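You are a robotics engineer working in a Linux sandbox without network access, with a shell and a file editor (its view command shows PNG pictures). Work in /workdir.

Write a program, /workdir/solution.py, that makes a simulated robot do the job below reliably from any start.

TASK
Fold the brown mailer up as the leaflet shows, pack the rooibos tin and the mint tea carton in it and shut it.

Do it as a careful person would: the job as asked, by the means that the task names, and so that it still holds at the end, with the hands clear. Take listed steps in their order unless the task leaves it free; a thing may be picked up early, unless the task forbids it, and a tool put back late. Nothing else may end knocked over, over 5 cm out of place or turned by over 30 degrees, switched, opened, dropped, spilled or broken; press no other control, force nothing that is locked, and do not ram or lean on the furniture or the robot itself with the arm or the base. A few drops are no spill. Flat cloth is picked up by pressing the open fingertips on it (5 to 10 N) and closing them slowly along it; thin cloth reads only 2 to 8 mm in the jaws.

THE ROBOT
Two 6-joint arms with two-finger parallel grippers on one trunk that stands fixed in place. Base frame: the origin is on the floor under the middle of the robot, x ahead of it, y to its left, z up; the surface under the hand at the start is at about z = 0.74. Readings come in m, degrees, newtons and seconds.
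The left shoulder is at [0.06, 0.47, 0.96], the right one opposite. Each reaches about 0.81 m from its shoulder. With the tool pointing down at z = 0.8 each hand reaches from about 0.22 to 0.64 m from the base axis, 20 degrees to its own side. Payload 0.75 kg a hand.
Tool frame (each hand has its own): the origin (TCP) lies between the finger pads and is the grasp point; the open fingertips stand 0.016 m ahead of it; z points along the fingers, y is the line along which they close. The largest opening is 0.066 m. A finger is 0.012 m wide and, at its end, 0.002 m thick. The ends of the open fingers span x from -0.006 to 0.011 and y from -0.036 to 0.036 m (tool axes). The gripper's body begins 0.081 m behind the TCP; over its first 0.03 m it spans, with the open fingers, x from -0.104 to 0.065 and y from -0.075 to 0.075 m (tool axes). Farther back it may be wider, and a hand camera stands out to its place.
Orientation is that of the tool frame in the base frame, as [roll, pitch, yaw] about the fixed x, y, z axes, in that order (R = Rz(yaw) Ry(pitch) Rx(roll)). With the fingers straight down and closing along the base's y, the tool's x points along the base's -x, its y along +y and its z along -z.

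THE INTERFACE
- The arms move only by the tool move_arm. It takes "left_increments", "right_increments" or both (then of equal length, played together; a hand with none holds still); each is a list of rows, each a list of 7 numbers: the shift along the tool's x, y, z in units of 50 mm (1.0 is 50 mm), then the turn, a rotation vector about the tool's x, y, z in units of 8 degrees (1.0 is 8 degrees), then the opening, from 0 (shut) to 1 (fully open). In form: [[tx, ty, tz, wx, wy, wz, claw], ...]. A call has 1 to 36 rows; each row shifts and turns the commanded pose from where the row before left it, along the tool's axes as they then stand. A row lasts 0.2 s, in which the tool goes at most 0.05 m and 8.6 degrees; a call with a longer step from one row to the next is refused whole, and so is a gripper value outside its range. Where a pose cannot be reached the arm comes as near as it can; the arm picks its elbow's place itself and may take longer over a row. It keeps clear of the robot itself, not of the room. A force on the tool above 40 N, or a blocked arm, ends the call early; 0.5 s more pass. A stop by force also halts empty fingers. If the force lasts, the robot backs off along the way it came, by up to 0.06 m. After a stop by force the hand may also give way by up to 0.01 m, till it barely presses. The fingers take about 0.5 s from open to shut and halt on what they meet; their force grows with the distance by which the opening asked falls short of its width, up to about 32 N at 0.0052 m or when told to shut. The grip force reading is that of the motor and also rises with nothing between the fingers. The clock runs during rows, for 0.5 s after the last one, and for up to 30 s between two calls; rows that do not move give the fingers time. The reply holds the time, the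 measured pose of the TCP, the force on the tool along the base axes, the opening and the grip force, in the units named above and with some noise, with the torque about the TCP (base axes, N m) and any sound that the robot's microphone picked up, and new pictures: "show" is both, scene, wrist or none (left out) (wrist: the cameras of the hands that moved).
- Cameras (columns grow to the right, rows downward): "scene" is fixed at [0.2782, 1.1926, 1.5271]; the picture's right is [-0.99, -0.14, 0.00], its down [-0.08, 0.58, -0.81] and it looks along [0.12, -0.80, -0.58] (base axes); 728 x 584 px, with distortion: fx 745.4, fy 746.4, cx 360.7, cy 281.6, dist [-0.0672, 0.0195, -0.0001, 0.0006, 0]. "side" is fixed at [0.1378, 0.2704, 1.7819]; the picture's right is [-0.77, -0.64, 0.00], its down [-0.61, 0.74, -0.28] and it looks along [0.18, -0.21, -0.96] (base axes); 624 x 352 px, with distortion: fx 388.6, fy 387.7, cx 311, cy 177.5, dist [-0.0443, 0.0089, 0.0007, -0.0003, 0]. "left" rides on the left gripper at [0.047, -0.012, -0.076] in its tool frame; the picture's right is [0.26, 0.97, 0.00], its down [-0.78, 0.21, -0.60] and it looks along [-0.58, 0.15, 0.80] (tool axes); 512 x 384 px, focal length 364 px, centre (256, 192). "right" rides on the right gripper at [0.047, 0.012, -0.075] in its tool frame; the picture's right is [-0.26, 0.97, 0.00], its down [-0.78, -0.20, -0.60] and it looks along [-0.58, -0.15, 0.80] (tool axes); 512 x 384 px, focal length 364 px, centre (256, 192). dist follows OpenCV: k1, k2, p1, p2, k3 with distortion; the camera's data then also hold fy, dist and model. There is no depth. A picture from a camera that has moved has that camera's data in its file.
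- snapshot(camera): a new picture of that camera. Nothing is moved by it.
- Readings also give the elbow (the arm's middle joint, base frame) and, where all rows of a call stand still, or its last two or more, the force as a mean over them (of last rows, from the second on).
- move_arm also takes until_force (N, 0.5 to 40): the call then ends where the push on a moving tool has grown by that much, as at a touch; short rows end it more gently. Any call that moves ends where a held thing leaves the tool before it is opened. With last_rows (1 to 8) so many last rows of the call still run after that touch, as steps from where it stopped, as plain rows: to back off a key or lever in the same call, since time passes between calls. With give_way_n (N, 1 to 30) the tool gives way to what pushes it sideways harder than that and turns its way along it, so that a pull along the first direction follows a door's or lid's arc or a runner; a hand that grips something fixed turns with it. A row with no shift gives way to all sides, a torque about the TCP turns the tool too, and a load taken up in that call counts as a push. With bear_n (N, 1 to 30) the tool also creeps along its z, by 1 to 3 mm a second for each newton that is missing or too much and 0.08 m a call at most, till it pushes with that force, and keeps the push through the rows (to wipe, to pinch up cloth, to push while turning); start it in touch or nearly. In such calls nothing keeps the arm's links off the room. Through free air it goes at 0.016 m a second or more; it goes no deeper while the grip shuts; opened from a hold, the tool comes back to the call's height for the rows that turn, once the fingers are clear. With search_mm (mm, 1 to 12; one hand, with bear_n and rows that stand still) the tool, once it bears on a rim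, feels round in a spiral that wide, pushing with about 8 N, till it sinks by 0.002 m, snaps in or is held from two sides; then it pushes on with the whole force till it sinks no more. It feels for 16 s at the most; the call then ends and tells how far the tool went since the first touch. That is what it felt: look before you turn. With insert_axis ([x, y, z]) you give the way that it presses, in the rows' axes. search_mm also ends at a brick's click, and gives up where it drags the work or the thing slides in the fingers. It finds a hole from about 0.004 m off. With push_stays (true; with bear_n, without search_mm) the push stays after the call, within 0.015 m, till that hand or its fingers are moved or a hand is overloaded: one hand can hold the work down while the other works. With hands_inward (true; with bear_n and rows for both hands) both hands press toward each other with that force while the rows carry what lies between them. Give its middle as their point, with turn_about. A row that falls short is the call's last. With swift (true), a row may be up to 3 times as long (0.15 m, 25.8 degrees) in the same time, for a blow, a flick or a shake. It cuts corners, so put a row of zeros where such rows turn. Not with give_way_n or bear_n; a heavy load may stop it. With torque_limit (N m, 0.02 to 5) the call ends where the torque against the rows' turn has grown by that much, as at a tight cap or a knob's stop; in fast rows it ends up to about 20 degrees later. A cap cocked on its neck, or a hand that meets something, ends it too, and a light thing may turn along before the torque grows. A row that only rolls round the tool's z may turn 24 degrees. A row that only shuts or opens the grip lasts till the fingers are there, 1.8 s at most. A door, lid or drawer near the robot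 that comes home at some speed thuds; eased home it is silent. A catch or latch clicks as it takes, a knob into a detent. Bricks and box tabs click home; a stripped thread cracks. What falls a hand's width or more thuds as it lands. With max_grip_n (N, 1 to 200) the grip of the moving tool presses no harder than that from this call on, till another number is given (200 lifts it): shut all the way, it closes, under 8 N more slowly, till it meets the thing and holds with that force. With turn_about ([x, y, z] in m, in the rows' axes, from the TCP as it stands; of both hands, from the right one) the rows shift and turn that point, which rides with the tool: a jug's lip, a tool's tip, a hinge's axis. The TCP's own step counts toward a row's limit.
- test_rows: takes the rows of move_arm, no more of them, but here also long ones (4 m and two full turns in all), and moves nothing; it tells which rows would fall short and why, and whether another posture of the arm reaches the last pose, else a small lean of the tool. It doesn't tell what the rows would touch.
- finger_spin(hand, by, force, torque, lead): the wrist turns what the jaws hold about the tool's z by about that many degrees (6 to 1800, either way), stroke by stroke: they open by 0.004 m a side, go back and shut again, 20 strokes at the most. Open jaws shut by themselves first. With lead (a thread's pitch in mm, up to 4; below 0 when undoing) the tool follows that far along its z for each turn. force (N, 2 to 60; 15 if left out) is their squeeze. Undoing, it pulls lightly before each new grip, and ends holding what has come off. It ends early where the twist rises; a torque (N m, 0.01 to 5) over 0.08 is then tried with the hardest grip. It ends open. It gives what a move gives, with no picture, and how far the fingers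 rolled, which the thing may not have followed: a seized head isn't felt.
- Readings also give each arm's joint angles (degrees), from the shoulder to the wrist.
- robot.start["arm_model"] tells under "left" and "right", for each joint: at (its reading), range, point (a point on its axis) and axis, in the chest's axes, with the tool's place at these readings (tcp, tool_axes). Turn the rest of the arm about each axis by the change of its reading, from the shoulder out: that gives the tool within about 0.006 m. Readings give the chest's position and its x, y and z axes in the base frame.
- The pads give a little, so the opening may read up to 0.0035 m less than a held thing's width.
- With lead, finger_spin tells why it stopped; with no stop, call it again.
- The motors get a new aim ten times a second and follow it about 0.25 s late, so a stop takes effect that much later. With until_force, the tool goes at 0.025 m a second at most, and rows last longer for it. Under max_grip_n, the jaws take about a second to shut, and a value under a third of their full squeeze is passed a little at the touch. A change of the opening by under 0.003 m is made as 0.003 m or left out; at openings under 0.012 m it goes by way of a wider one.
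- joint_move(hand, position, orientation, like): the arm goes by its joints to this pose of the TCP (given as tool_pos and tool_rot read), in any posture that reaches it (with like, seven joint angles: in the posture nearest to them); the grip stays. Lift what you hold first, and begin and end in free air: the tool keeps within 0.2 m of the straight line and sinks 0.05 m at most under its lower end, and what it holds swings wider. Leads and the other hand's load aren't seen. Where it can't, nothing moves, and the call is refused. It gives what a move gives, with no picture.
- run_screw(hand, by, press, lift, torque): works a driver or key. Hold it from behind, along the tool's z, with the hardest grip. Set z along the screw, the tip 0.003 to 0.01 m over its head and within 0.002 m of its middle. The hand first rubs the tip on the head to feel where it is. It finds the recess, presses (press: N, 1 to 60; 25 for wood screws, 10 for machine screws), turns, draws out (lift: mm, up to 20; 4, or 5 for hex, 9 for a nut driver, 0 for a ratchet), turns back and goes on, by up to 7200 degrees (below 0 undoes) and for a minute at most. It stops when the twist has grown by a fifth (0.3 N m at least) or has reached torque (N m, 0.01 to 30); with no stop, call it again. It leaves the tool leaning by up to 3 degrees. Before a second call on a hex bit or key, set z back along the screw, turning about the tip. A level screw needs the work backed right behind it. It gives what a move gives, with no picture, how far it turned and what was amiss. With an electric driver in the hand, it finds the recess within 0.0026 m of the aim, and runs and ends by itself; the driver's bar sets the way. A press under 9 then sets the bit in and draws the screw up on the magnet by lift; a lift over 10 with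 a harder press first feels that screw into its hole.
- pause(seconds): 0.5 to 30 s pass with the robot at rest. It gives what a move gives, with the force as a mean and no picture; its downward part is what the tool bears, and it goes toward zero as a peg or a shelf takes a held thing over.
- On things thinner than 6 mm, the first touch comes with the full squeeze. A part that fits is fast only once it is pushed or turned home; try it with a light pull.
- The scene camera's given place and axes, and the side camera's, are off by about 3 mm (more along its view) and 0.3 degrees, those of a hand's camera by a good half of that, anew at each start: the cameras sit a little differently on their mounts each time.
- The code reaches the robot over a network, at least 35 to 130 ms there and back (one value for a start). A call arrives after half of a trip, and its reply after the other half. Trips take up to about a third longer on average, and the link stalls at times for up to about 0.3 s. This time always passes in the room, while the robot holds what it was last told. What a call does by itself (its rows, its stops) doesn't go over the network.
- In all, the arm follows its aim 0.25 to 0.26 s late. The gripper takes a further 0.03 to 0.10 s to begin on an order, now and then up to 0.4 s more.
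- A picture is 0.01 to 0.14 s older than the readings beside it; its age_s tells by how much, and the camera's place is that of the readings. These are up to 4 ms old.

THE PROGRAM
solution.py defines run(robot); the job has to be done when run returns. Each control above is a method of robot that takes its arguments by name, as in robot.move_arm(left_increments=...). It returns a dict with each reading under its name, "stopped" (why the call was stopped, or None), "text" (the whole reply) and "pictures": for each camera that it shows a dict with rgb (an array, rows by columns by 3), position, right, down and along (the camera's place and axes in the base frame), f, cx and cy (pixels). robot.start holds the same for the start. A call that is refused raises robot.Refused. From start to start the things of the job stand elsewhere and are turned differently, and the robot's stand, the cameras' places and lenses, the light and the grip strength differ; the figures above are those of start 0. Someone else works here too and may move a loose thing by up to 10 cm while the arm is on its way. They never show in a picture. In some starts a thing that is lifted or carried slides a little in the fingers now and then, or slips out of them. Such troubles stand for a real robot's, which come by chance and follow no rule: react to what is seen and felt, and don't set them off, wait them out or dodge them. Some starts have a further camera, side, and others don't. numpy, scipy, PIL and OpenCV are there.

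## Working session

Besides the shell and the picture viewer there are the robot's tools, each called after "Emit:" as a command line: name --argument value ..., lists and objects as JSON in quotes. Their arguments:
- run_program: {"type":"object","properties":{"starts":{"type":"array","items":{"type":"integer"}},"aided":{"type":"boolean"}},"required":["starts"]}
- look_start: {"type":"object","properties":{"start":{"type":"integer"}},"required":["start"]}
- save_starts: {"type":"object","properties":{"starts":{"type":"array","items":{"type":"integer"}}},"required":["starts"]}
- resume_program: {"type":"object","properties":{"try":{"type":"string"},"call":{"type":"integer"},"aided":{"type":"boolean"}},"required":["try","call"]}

Start 0 reads:
clock: 0.0
left_tool_pos: [0.4596, 0.3882, 1.0054]
left_tool_rot: [180.0, -0.6, 179.9]
left_contact_force: [-0.6, -1.0, -0.3]
left_moment: [0.02, 0.01, 0.01]
left_gripper_width: 0.0659
left_grasp_force: 0.0
left_joint angles: [11.5, 10.4, 0.0, 87.1, 0.1, 83.2, 11.4]
left_elbow: [0.1701, 0.448, 1.2441]
right_tool_pos: [0.3504, -0.0519, 1.0332]
right_tool_rot: [-179.4, -0.4, 180.0]
right_contact_force: [-0.1, 0.2, -0.1]
right_moment: [0.02, 0.02, 0.02]
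right_gripper_width: 0.0659
right_grasp_force: 0.1
right_joint angles: [55.2, 34.1, 0.0, 44.8, 0.0, 101.9, 55.1]
right_elbow: [0.1838, -0.291, 1.1751]
chest position: [-0.0, -0.0, 0.96]
chest axes: [[1.0, 0.0, 0.0], [0.0, 1.0, 0.0], [0.0, 0.0, 1.0]]
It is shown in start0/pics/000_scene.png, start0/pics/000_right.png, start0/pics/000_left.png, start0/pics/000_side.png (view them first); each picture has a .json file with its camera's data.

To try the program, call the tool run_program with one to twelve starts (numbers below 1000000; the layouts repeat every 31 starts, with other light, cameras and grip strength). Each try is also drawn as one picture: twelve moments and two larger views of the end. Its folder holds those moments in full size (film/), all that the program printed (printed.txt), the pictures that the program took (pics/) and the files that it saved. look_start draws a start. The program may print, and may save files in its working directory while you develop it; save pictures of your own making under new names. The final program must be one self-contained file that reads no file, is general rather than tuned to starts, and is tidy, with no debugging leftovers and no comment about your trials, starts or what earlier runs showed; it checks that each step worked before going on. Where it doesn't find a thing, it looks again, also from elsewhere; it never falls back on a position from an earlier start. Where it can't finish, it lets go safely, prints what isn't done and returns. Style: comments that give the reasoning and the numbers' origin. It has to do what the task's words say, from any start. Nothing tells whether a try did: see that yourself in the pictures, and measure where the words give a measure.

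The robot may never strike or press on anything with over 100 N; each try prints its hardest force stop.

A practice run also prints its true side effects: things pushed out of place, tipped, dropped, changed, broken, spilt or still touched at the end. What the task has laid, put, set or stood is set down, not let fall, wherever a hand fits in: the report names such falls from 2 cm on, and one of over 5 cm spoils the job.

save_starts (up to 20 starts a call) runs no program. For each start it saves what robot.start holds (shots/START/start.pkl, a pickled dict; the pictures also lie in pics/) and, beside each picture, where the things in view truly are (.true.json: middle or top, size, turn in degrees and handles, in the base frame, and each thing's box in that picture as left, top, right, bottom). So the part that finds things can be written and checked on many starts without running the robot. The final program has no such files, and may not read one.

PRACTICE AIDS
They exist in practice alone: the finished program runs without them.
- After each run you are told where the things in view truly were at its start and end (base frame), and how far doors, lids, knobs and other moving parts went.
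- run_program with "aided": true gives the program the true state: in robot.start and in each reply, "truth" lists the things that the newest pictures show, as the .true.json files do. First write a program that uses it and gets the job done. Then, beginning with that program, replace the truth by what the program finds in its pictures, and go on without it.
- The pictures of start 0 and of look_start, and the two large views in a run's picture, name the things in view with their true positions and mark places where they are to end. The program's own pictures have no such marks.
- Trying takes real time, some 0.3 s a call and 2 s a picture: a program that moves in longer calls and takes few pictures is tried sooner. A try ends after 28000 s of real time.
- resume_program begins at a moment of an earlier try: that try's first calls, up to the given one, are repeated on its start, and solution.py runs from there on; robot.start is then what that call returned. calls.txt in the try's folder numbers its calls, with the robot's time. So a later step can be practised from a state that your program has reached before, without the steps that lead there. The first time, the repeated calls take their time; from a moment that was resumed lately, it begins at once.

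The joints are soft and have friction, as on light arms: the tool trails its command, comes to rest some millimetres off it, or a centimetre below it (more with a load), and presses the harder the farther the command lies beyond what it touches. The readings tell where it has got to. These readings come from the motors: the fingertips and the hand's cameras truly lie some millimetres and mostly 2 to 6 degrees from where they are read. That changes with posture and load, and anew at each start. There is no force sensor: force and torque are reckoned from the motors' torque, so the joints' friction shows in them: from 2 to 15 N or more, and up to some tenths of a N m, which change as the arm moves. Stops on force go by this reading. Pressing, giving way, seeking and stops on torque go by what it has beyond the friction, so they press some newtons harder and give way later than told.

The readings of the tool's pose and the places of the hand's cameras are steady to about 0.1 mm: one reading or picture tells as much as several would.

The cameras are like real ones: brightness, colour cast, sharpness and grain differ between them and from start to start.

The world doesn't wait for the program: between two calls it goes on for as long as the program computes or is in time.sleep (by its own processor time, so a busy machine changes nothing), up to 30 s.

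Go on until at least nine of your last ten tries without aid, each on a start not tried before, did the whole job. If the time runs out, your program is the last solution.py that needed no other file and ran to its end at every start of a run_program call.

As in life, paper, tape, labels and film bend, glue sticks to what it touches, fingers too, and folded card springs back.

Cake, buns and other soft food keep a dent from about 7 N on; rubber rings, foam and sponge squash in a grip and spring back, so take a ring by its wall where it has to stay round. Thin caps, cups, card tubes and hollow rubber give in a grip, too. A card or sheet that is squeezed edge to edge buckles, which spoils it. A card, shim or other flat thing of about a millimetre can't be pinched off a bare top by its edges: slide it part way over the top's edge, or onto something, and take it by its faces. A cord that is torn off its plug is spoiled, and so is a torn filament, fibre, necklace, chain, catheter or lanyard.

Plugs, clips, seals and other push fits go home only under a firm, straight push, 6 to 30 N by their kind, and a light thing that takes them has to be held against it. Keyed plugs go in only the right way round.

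```bash
cd /workdir; ls -laR . | head -50; cat start0/pics/*.json; nproc; free -g; python3 -V
```

```text
.:
total 16
drwxr-xr-x  4 agent agent 4096 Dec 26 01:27 .
drwxr-xr-x 22 root  root  4096 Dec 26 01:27 ..
drwxr-xr-x  2 agent agent 4096 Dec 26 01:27 pics
drwxr-xr-x  3 agent agent 4096 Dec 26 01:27 start0

./pics:
total 8
drwxr-xr-x 2 agent agent 4096 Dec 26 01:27 .
drwxr-xr-x 4 agent agent 4096 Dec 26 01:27 ..

./start0:
total 12
drwxr-xr-x 3 agent agent 4096 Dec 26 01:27 .
drwxr-xr-x 4 agent agent 4096 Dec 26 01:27 ..
drwxr-xr-x 2 agent agent 4096 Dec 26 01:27 pics

./start0/pics:
total 1508
drwxr-xr-x 2 agent agent   4096 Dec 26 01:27 .
drwxr-xr-x 3 agent agent   4096 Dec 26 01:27 ..
-rw-r--r-- 1 agent agent    196 Jan  1  1970 000_left.json
-rw-r--r-- 1 agent agent 258394 Jan  1  1970 000_left.png
-rw-r--r-- 1 agent agent    200 Jan  1  1970 000_right.json
-rw-r--r-- 1 agent agent 246656 Jan  1  1970 000_right.png
-rw-r--r-- 1 agent agent    277 Jan  1  1970 000_scene.json
-rw-r--r-- 1 agent agent 650342 Jan  1  1970 000_scene.png
-rw-r--r-- 1 agent agent    278 Jan  1  1970 000_side.json
-rw-r--r-- 1 agent agent 352548 Jan  1  1970 000_side.png
{"position": [0.4129, 0.3771, 1.0801], "right": [-0.2545, 0.967, 0.0054], "down": [0.7819, 0.2025, 0.5896], "along": [0.569, 0.1543, -0.8077], "f": 364.4, "cx": 256.0, "cy": 192.0, "age_s": 0.035}{"position": [0.3038, -0.0385, 1.1086], "right": [0.2553, 0.9668, -0.0096], "down": [0.7795, -0.1999, 0.5937], "along": [0.572, -0.1591, -0.8046], "f": 364.4, "cx": 256.0, "cy": 192.0, "age_s": 0.031}{"position": [0.2782, 1.1926, 1.5271], "right": [-0.9894, -0.1449, 0.0], "down": [-0.0845, 0.5771, -0.8123], "along": [0.1177, -0.8037, -0.5833], "f": 745.4, "cx": 360.7, "cy": 281.6, "fy": 746.4, "dist": [-0.0672, 0.0195, -0.0001,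 0.0006, 0], "model": "radial", "age_s": 0.09}{"position": [0.1378, 0.2704, 1.7819], "right": [-0.7709, -0.6369, 0.0], "down": [-0.6123, 0.7411, -0.2754], "along": [0.1754, -0.2123, -0.9613], "f": 388.6, "cx": 311.0, "cy": 177.5, "fy": 387.7, "dist": [-0.0443, 0.0089, 0.0007, -0.0003, 0], "model": "radial", "age_s": 0.079}2
               total        used        free      shared  buff/cache   available
Mem:               3           0           3           0           0           3
Swap:              0           0           0
Python 3.13.15
```

View /workdir/start0/pics/000_scene.png

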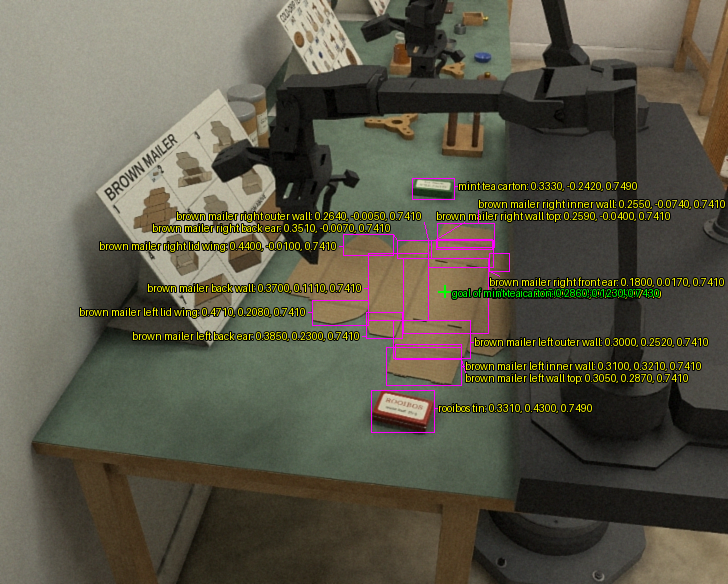

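View /workdir/start0/pics/000_right.png

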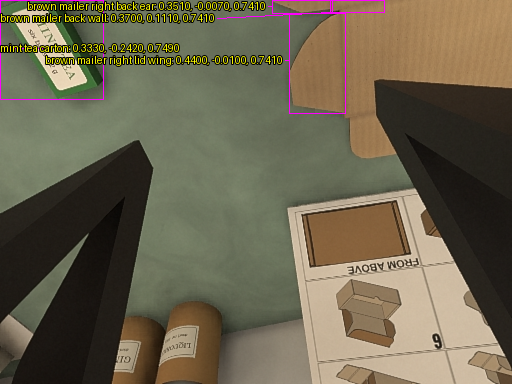

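View /workdir/start0/pics/000_left.png

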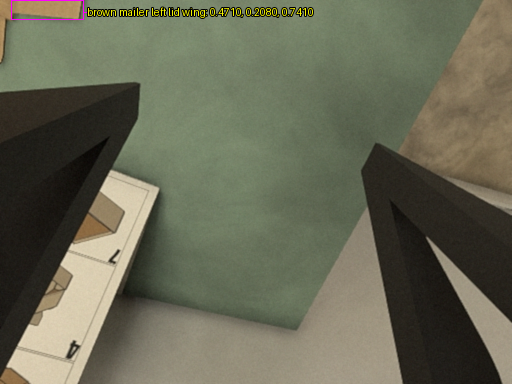

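View /workdir/start0/pics/000_side.png

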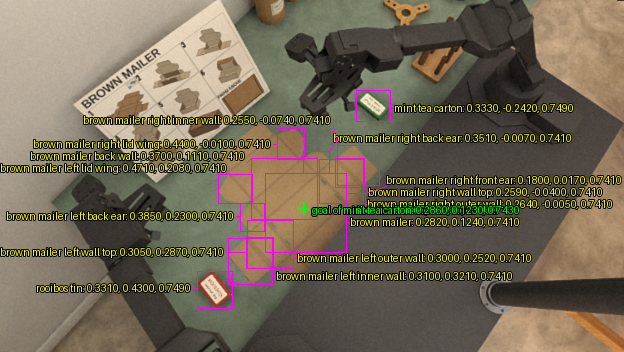

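Emit:
save_starts --starts '[0,1,2,3,4,5,6,7,8,9,10,11,12,13,14,15]'

```text
shots/0: start.pkl, pics/000_scene.true.json, pics/000_right.true.json, pics/000_left.true.json, pics/000_side.true.json
shots/1: start.pkl, pics/000_scene.true.json, pics/000_right.true.json, pics/000_left.true.json, pics/000_side.true.json
shots/2: start.pkl, pics/000_scene.true.json, pics/000_right.true.json, pics/000_left.true.json, pics/000_side.true.json
shots/3: start.pkl, pics/000_scene.true.json, pics/000_right.true.json, pics/000_left.true.json, pics/000_side.true.json
shots/4: start.pkl, pics/000_scene.true.json, pics/000_right.true.json, pics/000_left.true.json, pics/000_side.true.json
shots/5: start.pkl, pics/000_scene.true.json, pics/000_right.true.json, pics/000_left.true.json, pics/000_side.true.json
shots/6: start.pkl, pics/000_scene.true.json, pics/000_right.true.json, pics/000_left.true.json, pics/000_side.true.json
shots/7: start.pkl, pics/000_scene.true.json, pics/000_right.true.json, pics/000_left.true.json, pics/000_side.true.json
shots/8: start.pkl, pics/000_scene.true.json, pics/000_right.true.json, pics/000_left.true.json, pics/000_side.true.json
shots/9: start.pkl, pics/000_scene.true.json, pics/000_right.true.json, pics/000_left.true.json, pics/000_side.true.json
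shots/10: start.pkl, pics/000_scene.true.json, pics/000_right.true.json, pics/000_left.true.json, pics/000_side.true.json
shots/11: start.pkl, pics/000_scene.true.json, pics/000_right.true.json, pics/000_left.true.json, pics/000_side.true.json
shots/12: start.pkl, pics/000_scene.true.json, pics/000_right.true.json, pics/000_left.true.json, pics/000_side.true.json
shots/13: start.pkl, pics/000_scene.true.json, pics/000_right.true.json, pics/000_left.true.json, pics/000_side.true.json
shots/14: start.pkl, pics/000_scene.true.json, pics/000_right.true.json, pics/000_left.true.json, pics/000_side.true.json
shots/15: start.pkl, pics/000_scene.true.json, pics/000_right.true.json, pics/000_left.true.json, pics/000_side.true.json
```

```bash
cd /workdir; ls -R shots | head -60; pip list 2>/dev/null
```

```text
shots:
0
1
10
11
12
13
14
15
2
3
4
5
6
7
8
9

shots/0:
pics
start.pkl

shots/0/pics:
000_left.json
000_left.png
000_left.true.json
000_right.json
000_right.png
000_right.true.json
000_scene.json
000_scene.png
000_scene.true.json
000_side.json
000_side.png
000_side.true.json

shots/1:
pics
start.pkl

shots/1/pics:
000_left.json
000_left.png
000_left.true.json
000_right.json
000_right.png
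000_right.true.json
000_scene.json
000_scene.png
000_scene.true.json
000_side.json
000_side.png
000_side.true.json

shots/10:
pics
start.pkl

shots/10/pics:
000_left.json
```

```bash
cd /workdir; cat shots/0/pics/000_scene.true.json; echo; cat shots/0/pics/000_side.true.json; echo; python3 -c "
import pickle, numpy as np
d=pickle.load(open('shots/0/start.pkl','rb'))
for k,v in d.items():
    if k=='pictures':
        for c,p in v.items(): print(c,{a:(b if a!='rgb' else b.shape) for a,b in p.items()})
    else: print(k,repr(v))
"; python3 -c "import cv2,scipy,numpy;print(cv2.__version__,scipy.__version__,numpy.__version__)"; python3 -c "import matplotlib"; python3 -c "import mujoco"
```

```text
{"time_s": 0.0, "things": [{"name": "brown mailer", "centre": [0.282, 0.124, 0.741], "size": [0.196, 0.113, 0.003], "yaw": -98.0, "tilt": 0, "foot_top_z": [0.74, 0.743], "box": [403, 258, 488, 333]}, {"name": "rooibos tin", "centre": [0.331, 0.43, 0.749], "size": [0.08, 0.05, 0.018], "yaw": 171.0, "tilt": 0, "foot_top_z": [0.74, 0.758], "box": [371, 390, 434, 432]}, {"name": "brown mailer inside", "top": [0.286, 0.123, 0.743], "size": [0.152, 0.086], "yaw": -98.0}, {"name": "mint tea carton", "centre": [0.333, -0.242, 0.749], "size": [0.086, 0.046, 0.018], "yaw": -3.0, "tilt": 0, "foot_top_z": [0.74, 0.758], "box": [412, 178, 454, 199]}, {"name": "brown mailer right back ear", "centre": [0.351, -0.007, 0.741], "handles": [[0.345, -0.026, 0.741]], "moves": "turns", "axis": [-0.99, 0.14, 0.0], "pivot": [0.357, 0.017, 0.741], "now": 0.0, "shut_open": [90.0, 0.0], "box": [397, 240, 431, 258]}, {"name": "brown mailer right wall top", "centre": [0.259, -0.04, 0.741], "moves": "turns", "axis": [-0.99, 0.14, 0.0], "pivot": [0.26, -0.036, 0.741], "now": 0.0, "shut_open": [90.0, 0.0], "box":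 [436, 239, 492, 249]}, {"name": "brown mailer right outer wall", "centre": [0.264, -0.005, 0.741], "moves": "turns", "axis": [-0.99, 0.14, 0.0], "pivot": [0.269, 0.026, 0.741], "now": -0.0, "shut_open": [90.0, 0.0], "box": [428, 240, 493, 267]}, {"name": "brown mailer right inner wall", "centre": [0.255, -0.074, 0.741], "handles": [[0.251, -0.097, 0.741]], "moves": "turns", "axis": [-0.99, 0.14, 0.0], "pivot": [0.259, -0.043, 0.741], "now": 0.0, "shut_open": [90.0, 0.0], "box": [437, 223, 494, 247]}, {"name": "brown mailer right lid wing", "centre": [0.44, -0.01, 0.741], "handles": [[0.448, -0.034, 0.741]], "moves": "turns", "axis": [-0.99, 0.14, 0.0], "pivot": [0.441, 0.013, 0.741], "now": 0.0, "shut_open": [90.0, 0.0], "box": [343, 234, 393, 255]}, {"name": "brown mailer left inner wall", "centre": [0.31, 0.321, 0.741], "handles": [[0.313, 0.344, 0.741]], "moves": "turns", "axis": [0.99, -0.14, 0.0], "pivot": [0.306, 0.29, 0.741], "now": 0.0, "shut_open": [90.0, 0.0], "box": [386, 347, 461, 385]}, {"name": "brown mailer left back ear", "centre": [0.385, 0.23, 0.741], "handles": [[0.384, 0.25, 0.741]], "moves": "turns", "axis": [0.99, -0.14, 0.0], "pivot": [0.383, 0.205, 0.741], "now": 0.0, "shut_open": [90.0, 0.0], "box": [366, 312, 402, 338]}, {"name": "brown mailer left lid wing", "centre": [0.471, 0.208, 0.741], "handles": [[0.485, 0.229, 0.741]], "moves": "turns", "axis": [0.99, -0.14, 0.0], "pivot": [0.466, 0.186, 0.741], "now": 0.0, "shut_open": [90.0, 0.0], "box": [312, 300, 368, 325]}, {"name": "brown mailer left wall top", "centre": [0.305, 0.287, 0.741], "moves": "turns", "axis": [0.99, -0.14, 0.0], "pivot": [0.305, 0.283, 0.741], "now": 0.0, "shut_open": [90.0, 0.0], "box": [395, 344, 461, 359]}, {"name": "brown mailer back wall", "centre": [0.37, 0.111, 0.741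], "moves": "turns", "axis": [-0.14, -0.99, 0.0], "pivot": [0.338, 0.116, 0.741], "now": -0.0, "shut_open": [90.0, 0.0], "box": [368, 253, 428, 320]}, {"name": "brown mailer left outer wall", "centre": [0.3, 0.252, 0.741], "moves": "turns", "axis": [0.99, -0.14, 0.0], "pivot": [0.296, 0.221, 0.741], "now": -0.0, "shut_open": [90.0, 0.0], "box": [393, 320, 470, 358]}, {"name": "brown mailer right front ear", "centre": [0.18, 0.017, 0.741], "handles": [[0.181, -0.003, 0.741]], "moves": "turns", "axis": [-0.99, 0.14, 0.0], "pivot": [0.181, 0.042, 0.741], "now": -0.0, "shut_open": [90.0, 0.0], "box": [489, 253, 509, 271]}]}
{"time_s": 0.0, "things": [{"name": "brown mailer", "centre": [0.282, 0.124, 0.741], "size": [0.196, 0.113, 0.003], "yaw": -98.0, "tilt": 0, "foot_top_z": [0.74, 0.743], "box": [265, 173, 346, 252]}, {"name": "rooibos tin", "centre": [0.331, 0.43, 0.749], "size": [0.08, 0.05, 0.018], "yaw": 171.0, "tilt": 0, "foot_top_z": [0.74, 0.758], "box": [197, 271, 232, 308]}, {"name": "brown mailer inside", "top": [0.286, 0.123, 0.743], "size": [0.152, 0.086], "yaw": -98.0}, {"name": "mint tea carton", "centre": [0.333, -0.242, 0.749], "size": [0.086, 0.046, 0.018], "yaw": -3.0, "tilt": 0, "foot_top_z": [0.74, 0.758], "box": [356, 90, 390, 121]}, {"name": "brown mailer right back ear", "centre": [0.351, -0.007, 0.741], "handles": [[0.345, -0.026, 0.741]], "moves": "turns", "axis": [-0.99, 0.14, 0.0], "pivot": [0.357, 0.017, 0.741], "now": 0.0, "shut_open": [90.0, 0.0], "box": [303, 151, 329, 173]}, {"name": "brown mailer right wall top", "centre": [0.259, -0.04, 0.741], "moves": "turns", "axis": [-0.99, 0.14, 0.0], "pivot": [0.26, -0.036, 0.741], "now": 0.0, "shut_open": [90.0, 0.0], "box": [335, 158, 364, 187]}, {"name": "brown mailer right outer wall", "centre":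 [0.264, -0.005, 0.741], "moves": "turns", "axis": [-0.99, 0.14, 0.0], "pivot": [0.269, 0.026, 0.741], "now": -0.0, "shut_open": [90.0, 0.0], "box": [319, 159, 363, 203]}, {"name": "brown mailer right inner wall", "centre": [0.255, -0.074, 0.741], "handles": [[0.251, -0.097, 0.741]], "moves": "turns", "axis": [-0.99, 0.14, 0.0], "pivot": [0.259, -0.043, 0.741], "now": 0.0, "shut_open": [90.0, 0.0], "box": [337, 145, 379, 185]}, {"name": "brown mailer right lid wing", "centre": [0.44, -0.01, 0.741], "handles": [[0.448, -0.034, 0.741]], "moves": "turns", "axis": [-0.99, 0.14, 0.0], "pivot": [0.441, 0.013, 0.741], "now": 0.0, "shut_open": [90.0, 0.0], "box": [277, 128, 304, 159]}, {"name": "brown mailer left inner wall", "centre": [0.31, 0.321, 0.741], "handles": [[0.313, 0.344, 0.741]], "moves": "turns", "axis": [0.99, -0.14, 0.0], "pivot": [0.306, 0.29, 0.741], "now": 0.0, "shut_open": [90.0, 0.0], "box": [228, 238, 272, 284]}, {"name": "brown mailer left back ear", "centre": [0.385, 0.23, 0.741], "handles": [[0.384, 0.25, 0.741]], "moves": "turns", "axis": [0.99, -0.14, 0.0], "pivot": [0.383, 0.205, 0.741], "now": 0.0, "shut_open": [90.0, 0.0], "box": [240, 203, 264, 231]}, {"name": "brown mailer left lid wing", "centre": [0.471, 0.208, 0.741], "handles": [[0.485, 0.229, 0.741]], "moves": "turns", "axis": [0.99, -0.14, 0.0], "pivot": [0.466, 0.186, 0.741], "now": 0.0, "shut_open": [90.0, 0.0], "box": [218, 174, 252, 203]}, {"name": "brown mailer left wall top", "centre": [0.305, 0.287, 0.741], "moves": "turns", "axis": [0.99, -0.14, 0.0], "pivot": [0.305, 0.283, 0.741], "now": 0.0, "shut_open": [90.0, 0.0], "box": [246, 237, 273, 268]}, {"name": "brown mailer back wall", "centre": [0.37, 0.111, 0.741], "moves": "turns", "axis": [-0.14, -0.99, 0.0], "pivot": [0.338, 0.116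, 0.741], "now": -0.0, "shut_open": [90.0, 0.0], "box": [251, 158, 317, 219]}, {"name": "brown mailer left outer wall", "centre": [0.3, 0.252, 0.741], "moves": "turns", "axis": [0.99, -0.14, 0.0], "pivot": [0.296, 0.221, 0.741], "now": -0.0, "shut_open": [90.0, 0.0], "box": [247, 220, 293, 268]}, {"name": "brown mailer right front ear", "centre": [0.18, 0.017, 0.741], "handles": [[0.181, -0.003, 0.741]], "moves": "turns", "axis": [-0.99, 0.14, 0.0], "pivot": [0.181, 0.042, 0.741], "now": -0.0, "shut_open": [90.0, 0.0], "box": [346, 193, 365, 212]}]}
stopped None
text 'clock: 0.0\nleft_tool_pos: [0.4596, 0.3882, 1.0054]\nleft_tool_rot: [180.0, -0.6, 179.9]\nleft_contact_force: [-0.6, -1.0, -0.3]\nleft_moment: [0.02, 0.01, 0.01]\nleft_gripper_width: 0.0659\nleft_grasp_force: 0.0\nleft_joint angles: [11.5, 10.4, 0.0, 87.1, 0.1, 83.2, 11.4]\nleft_elbow: [0.1701, 0.448, 1.2441]\nright_tool_pos: [0.3504, -0.0519, 1.0332]\nright_tool_rot: [-179.4, -0.4, 180.0]\nright_contact_force: [-0.1, 0.2, -0.1]\nright_moment: [0.02, 0.02, 0.02]\nright_gripper_width: 0.0659\nright_grasp_force: 0.1\nright_joint angles: [55.2, 34.1, 0.0, 44.8, 0.0, 101.9, 55.1]\nright_elbow: [0.1838, -0.291, 1.1751]\nchest position: [-0.0, -0.0, 0.96]\nchest axes: [[1.0, 0.0, 0.0], [0.0, 1.0, 0.0], [0.0, 0.0, 1.0]]'
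clock 0.0
left_tool_pos [0.4596, 0.3882, 1.0054]
left_tool_rot [180.0, -0.6, 179.9]
left_contact_force [-0.6, -1.0, -0.3]
left_moment [0.02, 0.01, 0.01]
left_gripper_width 0.0659
left_grasp_force 0.0
left_joint angles [11.5, 10.4, 0.0, 87.1, 0.1, 83.2, 11.4]
left_elbow [0.1701, 0.448, 1.2441]
right_tool_pos [0.3504, -0.0519, 1.0332]
right_tool_rot [-179.4, -0.4, 180.0]
right_contact_force [-0.1, 0.2, -0.1]
right_moment [0.02, 0.02, 0.02]
right_gripper_width 0.0659
right_grasp_force 0.1
right_joint angles [55.2, 34.1, 0.0, 44.8, 0.0, 101.9, 55.1]
right_elbow [0.1838, -0.291, 1.1751]
chest position [-0.0, -0.0, 0.96]
chest axes [[1.0, 0.0, 0.0], [0.0, 1.0, 0.0], [0.0, 0.0, 1.0]]
scene {'position': array([0.2782, 1.1926, 1.5271]), 'right': array([-0.9894, -0.1449,  0.    ]), 'down': array([-0.0845,  0.5771, -0.8123]), 'along': array([ 0.1177, -0.8037, -0.5833]), 'f': 745.4, 'cx': 360.7, 'cy': 281.6, 'fy': 746.4, 'dist': array([-0.0672,  0.0195, -0.0001,  0.0006,  0.    ]), 'model': 'radial', 'age_s': 0.09, 'rgb': (584, 728, 3)}
right {'position': array([ 0.3038, -0.0385,  1.1086]), 'right': array([ 0.2553,  0.9668, -0.0096]), 'down': array([ 0.7795, -0.1999,  0.5937]), 'along': array([ 0.572 , -0.1591, -0.8046]), 'f': 364.4, 'cx': 256.0, 'cy': 192.0, 'age_s': 0.031, 'rgb': (384, 512, 3)}
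left {'position': array([0.4129, 0.3771, 1.0801]), 'right': array([-0.2545,  0.967 ,  0.0054]), 'down': array([0.7819, 0.2025, 0.5896]), 'along': array([ 0.569 ,  0.1543, -0.8077]), 'f': 364.4, 'cx': 256.0, 'cy': 192.0, 'age_s': 0.035, 'rgb': (384, 512, 3)}
side {'position': array([0.1378, 0.2704, 1.7819]), 'right': array([-0.7709, -0.6369,  0.    ]), 'down': array([-0.6123,  0.7411, -0.2754]), 'along': array([ 0.1754, -0.2123, -0.9613]), 'f': 388.6, 'cx': 311.0, 'cy': 177.5, 'fy': 387.7, 'dist': array([-0.0443,  0.0089,  0.0007, -0.0003,  0.    ]), 'model': 'radial', 'age_s': 0.079, 'rgb': (352, 624, 3)}
arm_model {'left': {'at': [11.49, 10.4, 0.0, 87.11, 0.14, 83.15, 11.35], 'range': [[-175.0, 175.0], [-104.0, 70.0], [0.0, 0.0], [2.0, 178.0], [-175.0, 175.0], [-105.0, 126.0], [-175.0, 175.0]], 'point': [[0.06, 0.47, -0.0481], [0.06, 0.47, 0.0], [0.06, 0.47, 0.0], [0.1705, 0.4476, 0.2843], [0.3648, 0.4081, 0.2582], [0.4619, 0.3883, 0.2452], [0.4607, 0.3883, 0.1404]], 'axis': [[0.0, 0.0, -1.0], [0.1991, 0.98, 0.0], [0.0, 0.0, 0.0], [0.1991, 0.98, 0.0], [-0.9716, 0.1974, 0.1306], [0.1988, 0.98, -0.0023], [0.0117, 0.0, 0.9999]], 'slides': [False, False, False, False, False, False, False], 'tcp': [0.4597, 0.3883, 0.0454], 'tool_axes': [[-0.9999, 0.0013, 0.0109], [0.0013, 1.0, 0.0], [-0.0109, 0.0, -0.9999]]}, 'right': {'at': [55.23, 34.07, 0.0, 44.8, 0.01, 101.91, 55.13], 'range': [[-175.0, 175.0], [-104.0, 70.0], [0.0, 0.0], [2.0, 178.0], [-175.0, 175.0], [-105.0, 126.0], [-175.0, 175.0]], 'point': [[0.06, -0.47, -0.048], [0.06, -0.47, 0.0], [0.06, -0.47, 0.0], [0.184, -0.2914, 0.2151], [0.2959, -0.1302, 0.2537], [0.3519, -0.0496, 0.273], [0.351, -0.0508, 0.1683]], 'axis': [[0.0, 0.0, 1.0], [-0.8214, 0.5703, 0.0], [0.0, 0.0, 0.0], [-0.8214, 0.5703, 0.0], [0.5596, 0.806, 0.1929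], [-0.8214, 0.5703, 0.0002], [-0.0079, -0.0111, -0.9999]], 'slides': [False, False, False, False, False, False, False], 'tcp': [0.3504, -0.0518, 0.0733], 'tool_axes': [[-1.0, -0.0009, 0.0071], [-0.0009, 0.9999, -0.0111], [-0.0071, -0.0111, -0.9999]]}}
4.12.0 1.16.1 2.3.5Traceback (most recent call last):
  File "<string>", line 1, in <module>
    import matplotlib
ModuleNotFoundError: No module named 'matplotlib'
```

View /workdir/shots/0/pics/000_scene.png

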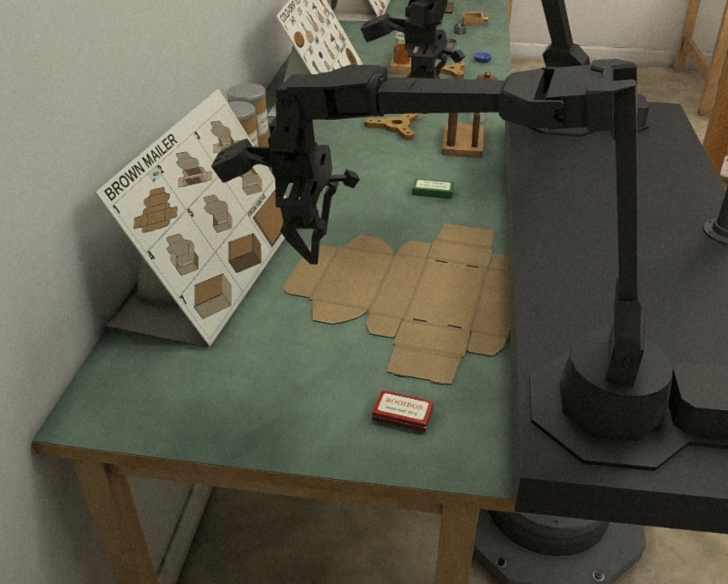

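View /workdir/shots/0/pics/000_side.png

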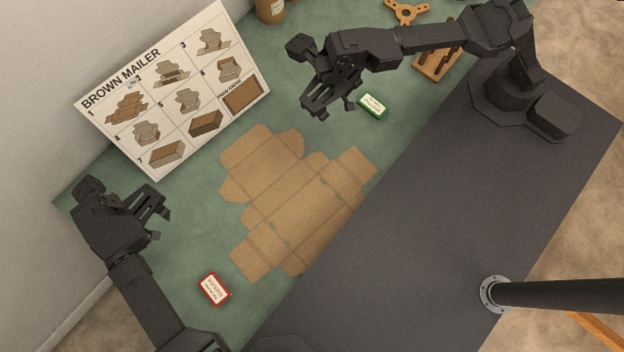

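```bash
cd /workdir; mkdir -p tools tmp; cat > tools/mont.py <<'E'
import sys, cv2, numpy as np
def mont(files, cols, out, w=None, labels=None):
    ims=[cv2.imread(f) if isinstance(f,str) else f for f in files]
    if w is None: w=ims[0].shape[1]
    h=max(int(i.shape[0]*w/i.shape[1]) for i in ims if i is not None)
    T=[]
    for k,i in enumerate(ims):
        t=np.zeros((h,w,3),np.uint8)
        if i is not None:
            r=cv2.resize(i,(w,int(i.shape[0]*w/i.shape[1])),interpolation=cv2.INTER_AREA if w<i.shape[1] else cv2.INTER_CUBIC); t[:r.shape[0]]=r
        if labels: cv2.putText(t,str(labels[k]),(5,18),0,0.55,(0,255,255),2)
        T.append(t)
    while len(T)%cols: T.append(np.zeros((h,w,3),np.uint8))
    cv2.imwrite(out,np.vstack([np.hstack(T[i:i+cols]) for i in range(0,len(T),cols)]))
if __name__=='__main__':
    mont(sys.argv[4:],int(sys.argv[2]),sys.argv[1],int(sys.argv[3]),[f.split('/')[-1][:-4] for f in sys.argv[4:]])
E
python3 -c "
import sys; sys.path.insert(0,'tools')
from mont import mont
mont([f'shots/{i}/pics/000_scene.png' for i in range(16)],4,'tmp/m.png',480,list(range(16)))
import json,glob,pickle
for i in range(16):
    T={}
    for f in glob.glob(f'shots/{i}/pics/*.true.json'):
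        for t in json.load(open(f))['things']: T[t['name']]=t
    d=pickle.load(open(f'shots/{i}/start.pkl','rb'))
    print(i,[ (k[:8],T[k].get('centre',T[k].get('top')),T[k]['size'],T[k]['yaw']) for k in T if 'size' in T[k]], d['arm_model']['left']['point'][1], d['chest position'], d['pictures']['scene']['position'])
"
```

```text
0 [('brown ma', [0.282, 0.124, 0.741], [0.196, 0.113, 0.003], -98.0), ('rooibos ', [0.331, 0.43, 0.749], [0.08, 0.05, 0.018], 171.0), ('brown ma', [0.286, 0.123, 0.743], [0.152, 0.086], -98.0), ('mint tea', [0.333, -0.242, 0.749], [0.086, 0.046, 0.018], -3.0)] [0.06, 0.47, 0.0] [-0.0, -0.0, 0.96] [0.2782 1.1926 1.5271]
1 [('brown ma', [0.319, -0.058, 0.741], [0.196, 0.113, 0.003], -105.0), ('rooibos ', [0.275, 0.24, 0.749], [0.08, 0.05, 0.018], 85.0), ('brown ma', [0.323, -0.059, 0.743], [0.152, 0.086], -105.0), ('mint tea', [0.474, -0.326, 0.749], [0.086, 0.046, 0.018], 26.0)] [0.06, 0.47, 0.0] [-0.0001, -0.0001, 0.9599] [-0.0283 -0.9963  1.5889]
2 [('brown ma', [0.322, -0.033, 0.741], [0.196, 0.113, 0.003], -61.0), ('rooibos ', [0.361, 0.34, 0.749], [0.08, 0.05, 0.018], 55.0), ('brown ma', [0.325, -0.031, 0.743], [0.152, 0.086], -61.0), ('mint tea', [0.502, -0.291, 0.749], [0.086, 0.046, 0.018], 86.0)] [0.06, 0.47, 0.0] [0.0001, -0.0, 0.9599] [ 0.5843 -0.5138  1.5723]
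3 [('brown ma', [0.276, -0.098, 0.741], [0.196, 0.113, 0.003], -118.0), ('rooibos ', [0.405, 0.172, 0.749], [0.08, 0.05, 0.018], -31.0), ('brown ma', [0.28, -0.1, 0.743], [0.152, 0.086], -118.0), ('mint tea', [0.392, -0.418, 0.749], [0.086, 0.046, 0.018], 130.0)] [0.06, 0.47, 0.0] [0.0001, 0.0, 0.96] [ 0.0809 -1.0333  1.6472]
4 [('brown ma', [0.312, -0.03, 0.741], [0.196, 0.113, 0.003], -113.0), ('rooibos ', [0.482, 0.321, 0.749], [0.08, 0.05, 0.018], -158.0), ('brown ma', [0.316, -0.032, 0.743], [0.152, 0.086], -113.0), ('mint tea', [0.253, -0.307, 0.749], [0.086, 0.046, 0.018], -173.0)] [0.06, 0.47, 0.0] [0.0, 0.0, 0.9601] [0.7189 0.5272 1.5367]
5 [('brown ma', [0.319, -0.059, 0.741], [0.196, 0.113, 0.003], -86.0), ('rooibos ', [0.387, 0.291, 0.749], [0.08, 0.05, 0.018], 49.0), ('brown ma', [0.323, -0.059, 0.743], [0.152, 0.086], -86.0), ('mint tea', [0.462, -0.34, 0.749], [0.086, 0.046, 0.018], 59.0)] [0.06, 0.47, 0.0] [-0.0, -0.0, 0.9601] [-0.3439 -0.8394  2.139 ]
6 [('brown ma', [0.307, -0.007, 0.741], [0.196, 0.113, 0.003], -73.0), ('rooibos ', [0.368, 0.352, 0.749], [0.08, 0.05, 0.018], 49.0), ('brown ma', [0.31, -0.006, 0.743], [0.152, 0.086], -73.0), ('mint tea', [0.287, -0.315, 0.749], [0.086, 0.046, 0.018], 172.0)] [0.06, 0.47, 0.0] [-0.0001, -0.0002, 0.9601] [0.1185 0.7277 1.4312]
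7 [('brown ma', [0.33, 0.035, 0.741], [0.196, 0.113, 0.003], -118.0), ('rooibos ', [0.23, 0.249, 0.749], [0.08, 0.05, 0.018], 11.0), ('brown ma', [0.333, 0.033, 0.743], [0.152, 0.086], -118.0), ('mint tea', [0.245, -0.286, 0.749], [0.086, 0.046, 0.018], 89.0)] [0.06, 0.47, 0.0] [-0.0, -0.0001, 0.96] [ 0.0771 -0.7703  1.335 ]
8 [('brown ma', [0.336, -0.042, 0.741], [0.196, 0.113, 0.003], -116.0), ('rooibos ', [0.239, 0.307, 0.749], [0.08, 0.05, 0.018], 78.0), ('brown ma', [0.339, -0.044, 0.743], [0.152, 0.086], -116.0), ('mint tea', [0.342, -0.293, 0.749], [0.086, 0.046, 0.018], 42.0)] [0.06, 0.47, 0.0] [0.0, -0.0, 0.9599] [0.2093 0.774  1.3765]
9 [('brown ma', [0.299, -0.002, 0.741], [0.196, 0.113, 0.003], -82.0), ('rooibos ', [0.412, 0.345, 0.749], [0.08, 0.05, 0.018], 14.0), ('brown ma', [0.303, -0.001, 0.743], [0.152, 0.086], -82.0), ('mint tea', [0.445, -0.3, 0.749], [0.086, 0.046, 0.018], 177.0)] [0.06, 0.47, 0.0] [-0.0001, 0.0, 0.9601] [-0.1983 -0.5861  1.8107]
10 [('brown ma', [0.374, -0.091, 0.741], [0.196, 0.113, 0.003], -69.0), ('rooibos ', [0.345, 0.251, 0.749], [0.08, 0.05, 0.018], -3.0), ('brown ma', [0.378, -0.09, 0.743], [0.152, 0.086], -69.0), ('mint tea', [0.341, -0.385, 0.749], [0.086, 0.046, 0.018], 109.0)] [0.06, 0.47, 0.0] [0.0001, 0.0001, 0.9601] [ 0.6822 -0.5982  1.5814]
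11 [('brown ma', [0.354, 0.094, 0.741], [0.196, 0.113, 0.003], -83.0), ('rooibos ', [0.331, 0.455, 0.749], [0.08, 0.05, 0.018], -171.0), ('brown ma', [0.358, 0.095, 0.743], [0.152, 0.086], -83.0), ('mint tea', [0.4, -0.228, 0.749], [0.086, 0.046, 0.018], -47.0)] [0.06, 0.47, 0.0] [0.0, 0.0001, 0.9599] [-0.1217 -0.6412  1.8199]
12 [('brown ma', [0.324, -0.135, 0.741], [0.196, 0.113, 0.003], -124.0), ('rooibos ', [0.475, 0.134, 0.749], [0.08, 0.05, 0.018], 116.0), ('brown ma', [0.327, -0.137, 0.743], [0.152, 0.086], -124.0), ('mint tea', [0.32, -0.421, 0.749], [0.086, 0.046, 0.018], -47.0), ('thick po', [0.355, -0.648, 0.808], [0.021, 0.021, 0.122], -90.0)] [0.06, 0.47, 0.0] [0.0, 0.0002, 0.9601] [ 0.1507 -1.192   1.5438]
13 [('brown ma', [0.292, 0.003, 0.741], [0.196, 0.113, 0.003], -104.0), ('rooibos ', [0.378, 0.35, 0.749], [0.08, 0.05, 0.018], 60.0), ('brown ma', [0.296, 0.002, 0.743], [0.152, 0.086], -104.0), ('mint tea', [0.375, -0.289, 0.749], [0.086, 0.046, 0.018], 169.0)] [0.06, 0.47, 0.0] [0.0002, 0.0001, 0.9599] [ 0.1499 -0.656   1.3759]
14 [('brown ma', [0.298, 0.042, 0.741], [0.196, 0.113, 0.003], -121.0), ('rooibos ', [0.253, 0.346, 0.749], [0.08, 0.05, 0.018], 160.0), ('brown ma', [0.302, 0.04, 0.743], [0.152, 0.086], -121.0), ('mint tea', [0.378, -0.339, 0.749], [0.086, 0.046, 0.018], -125.0)] [0.06, 0.47, 0.0] [0.0001, 0.0001, 0.9599] [-0.0951  0.3869  1.6211]
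15 [('brown ma', [0.375, -0.126, 0.741], [0.196, 0.113, 0.003], -102.0), ('rooibos ', [0.425, 0.18, 0.749], [0.08, 0.05, 0.018], 27.0), ('brown ma', [0.379, -0.127, 0.743], [0.152, 0.086], -102.0), ('mint tea', [0.453, -0.42, 0.749], [0.086, 0.046, 0.018], 146.0)] [0.06, 0.47, 0.0] [0.0001, 0.0002, 0.96] [ 0.2441 -0.7928  1.4207]
```

View /workdir/tmp/m.png

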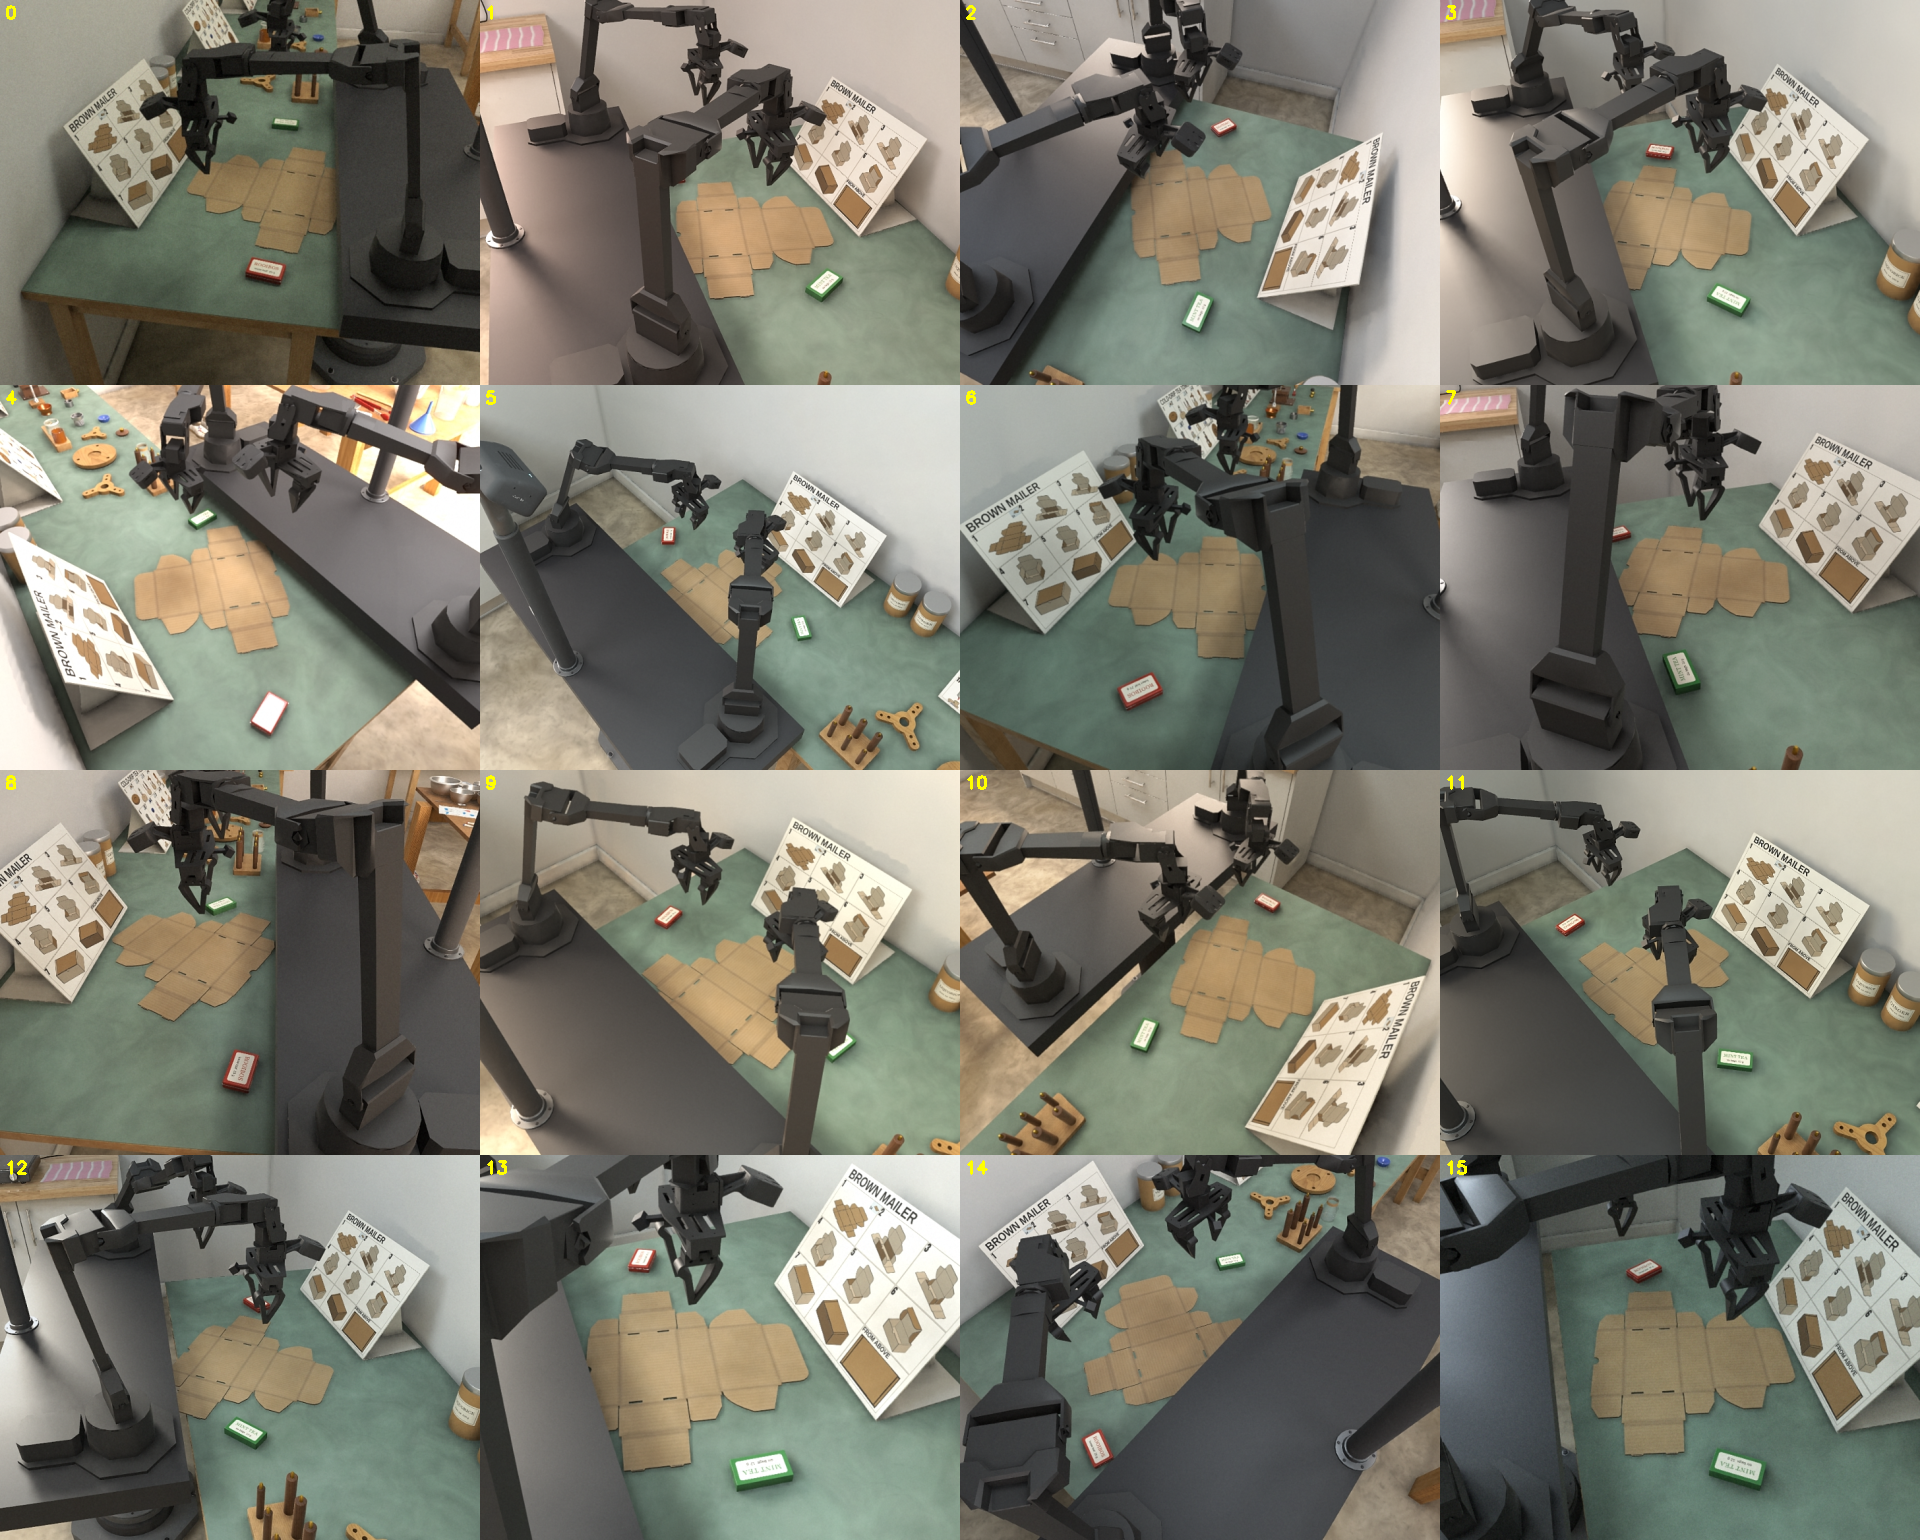

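Emit:
save_starts --starts '[16,17,18,19,20,21,22,23,24,25,26,27,28,29,30]'

```text
shots/16: start.pkl, pics/000_scene.true.json, pics/000_right.true.json, pics/000_left.true.json, pics/000_side.true.json
shots/17: start.pkl, pics/000_scene.true.json, pics/000_right.true.json, pics/000_left.true.json, pics/000_side.true.json
shots/18: start.pkl, pics/000_scene.true.json, pics/000_right.true.json, pics/000_left.true.json, pics/000_side.true.json
shots/19: start.pkl, pics/000_scene.true.json, pics/000_right.true.json, pics/000_left.true.json, pics/000_side.true.json
shots/20: start.pkl, pics/000_scene.true.json, pics/000_right.true.json, pics/000_left.true.json, pics/000_side.true.json
shots/21: start.pkl, pics/000_scene.true.json, pics/000_right.true.json, pics/000_left.true.json, pics/000_side.true.json
shots/22: start.pkl, pics/000_scene.true.json, pics/000_right.true.json, pics/000_left.true.json, pics/000_side.true.json
shots/23: start.pkl, pics/000_scene.true.json, pics/000_right.true.json, pics/000_left.true.json, pics/000_side.true.json
shots/24: start.pkl, pics/000_scene.true.json, pics/000_right.true.json, pics/000_left.true.json, pics/000_side.true.json
shots/25: start.pkl, pics/000_scene.true.json, pics/000_right.true.json, pics/000_left.true.json, pics/000_side.true.json
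shots/26: start.pkl, pics/000_scene.true.json, pics/000_right.true.json, pics/000_left.true.json, pics/000_side.true.json
shots/27: start.pkl, pics/000_scene.true.json, pics/000_right.true.json, pics/000_left.true.json, pics/000_side.true.json
shots/28: start.pkl, pics/000_scene.true.json, pics/000_right.true.json, pics/000_left.true.json, pics/000_side.true.json
shots/29: start.pkl, pics/000_scene.true.json, pics/000_right.true.json, pics/000_left.true.json, pics/000_side.true.json
shots/30: start.pkl, pics/000_scene.true.json, pics/000_right.true.json, pics/000_left.true.json, pics/000_side.true.json
```

```bash
cd /workdir; python3 -c "
import cv2
a=cv2.imread('shots/13/pics/000_scene.png')[0:410,430:728]
b=cv2.imread('shots/15/pics/000_scene.png')[130:500,60:630]
cv2.imwrite('tmp/a.png',cv2.resize(a,None,fx=3.5,fy=3.5,interpolation=cv2.INTER_CUBIC))
cv2.imwrite('tmp/b.png',cv2.resize(b,None,fx=2.8,fy=2.8,interpolation=cv2.INTER_CUBIC))
"
```

```text
(no output)
```

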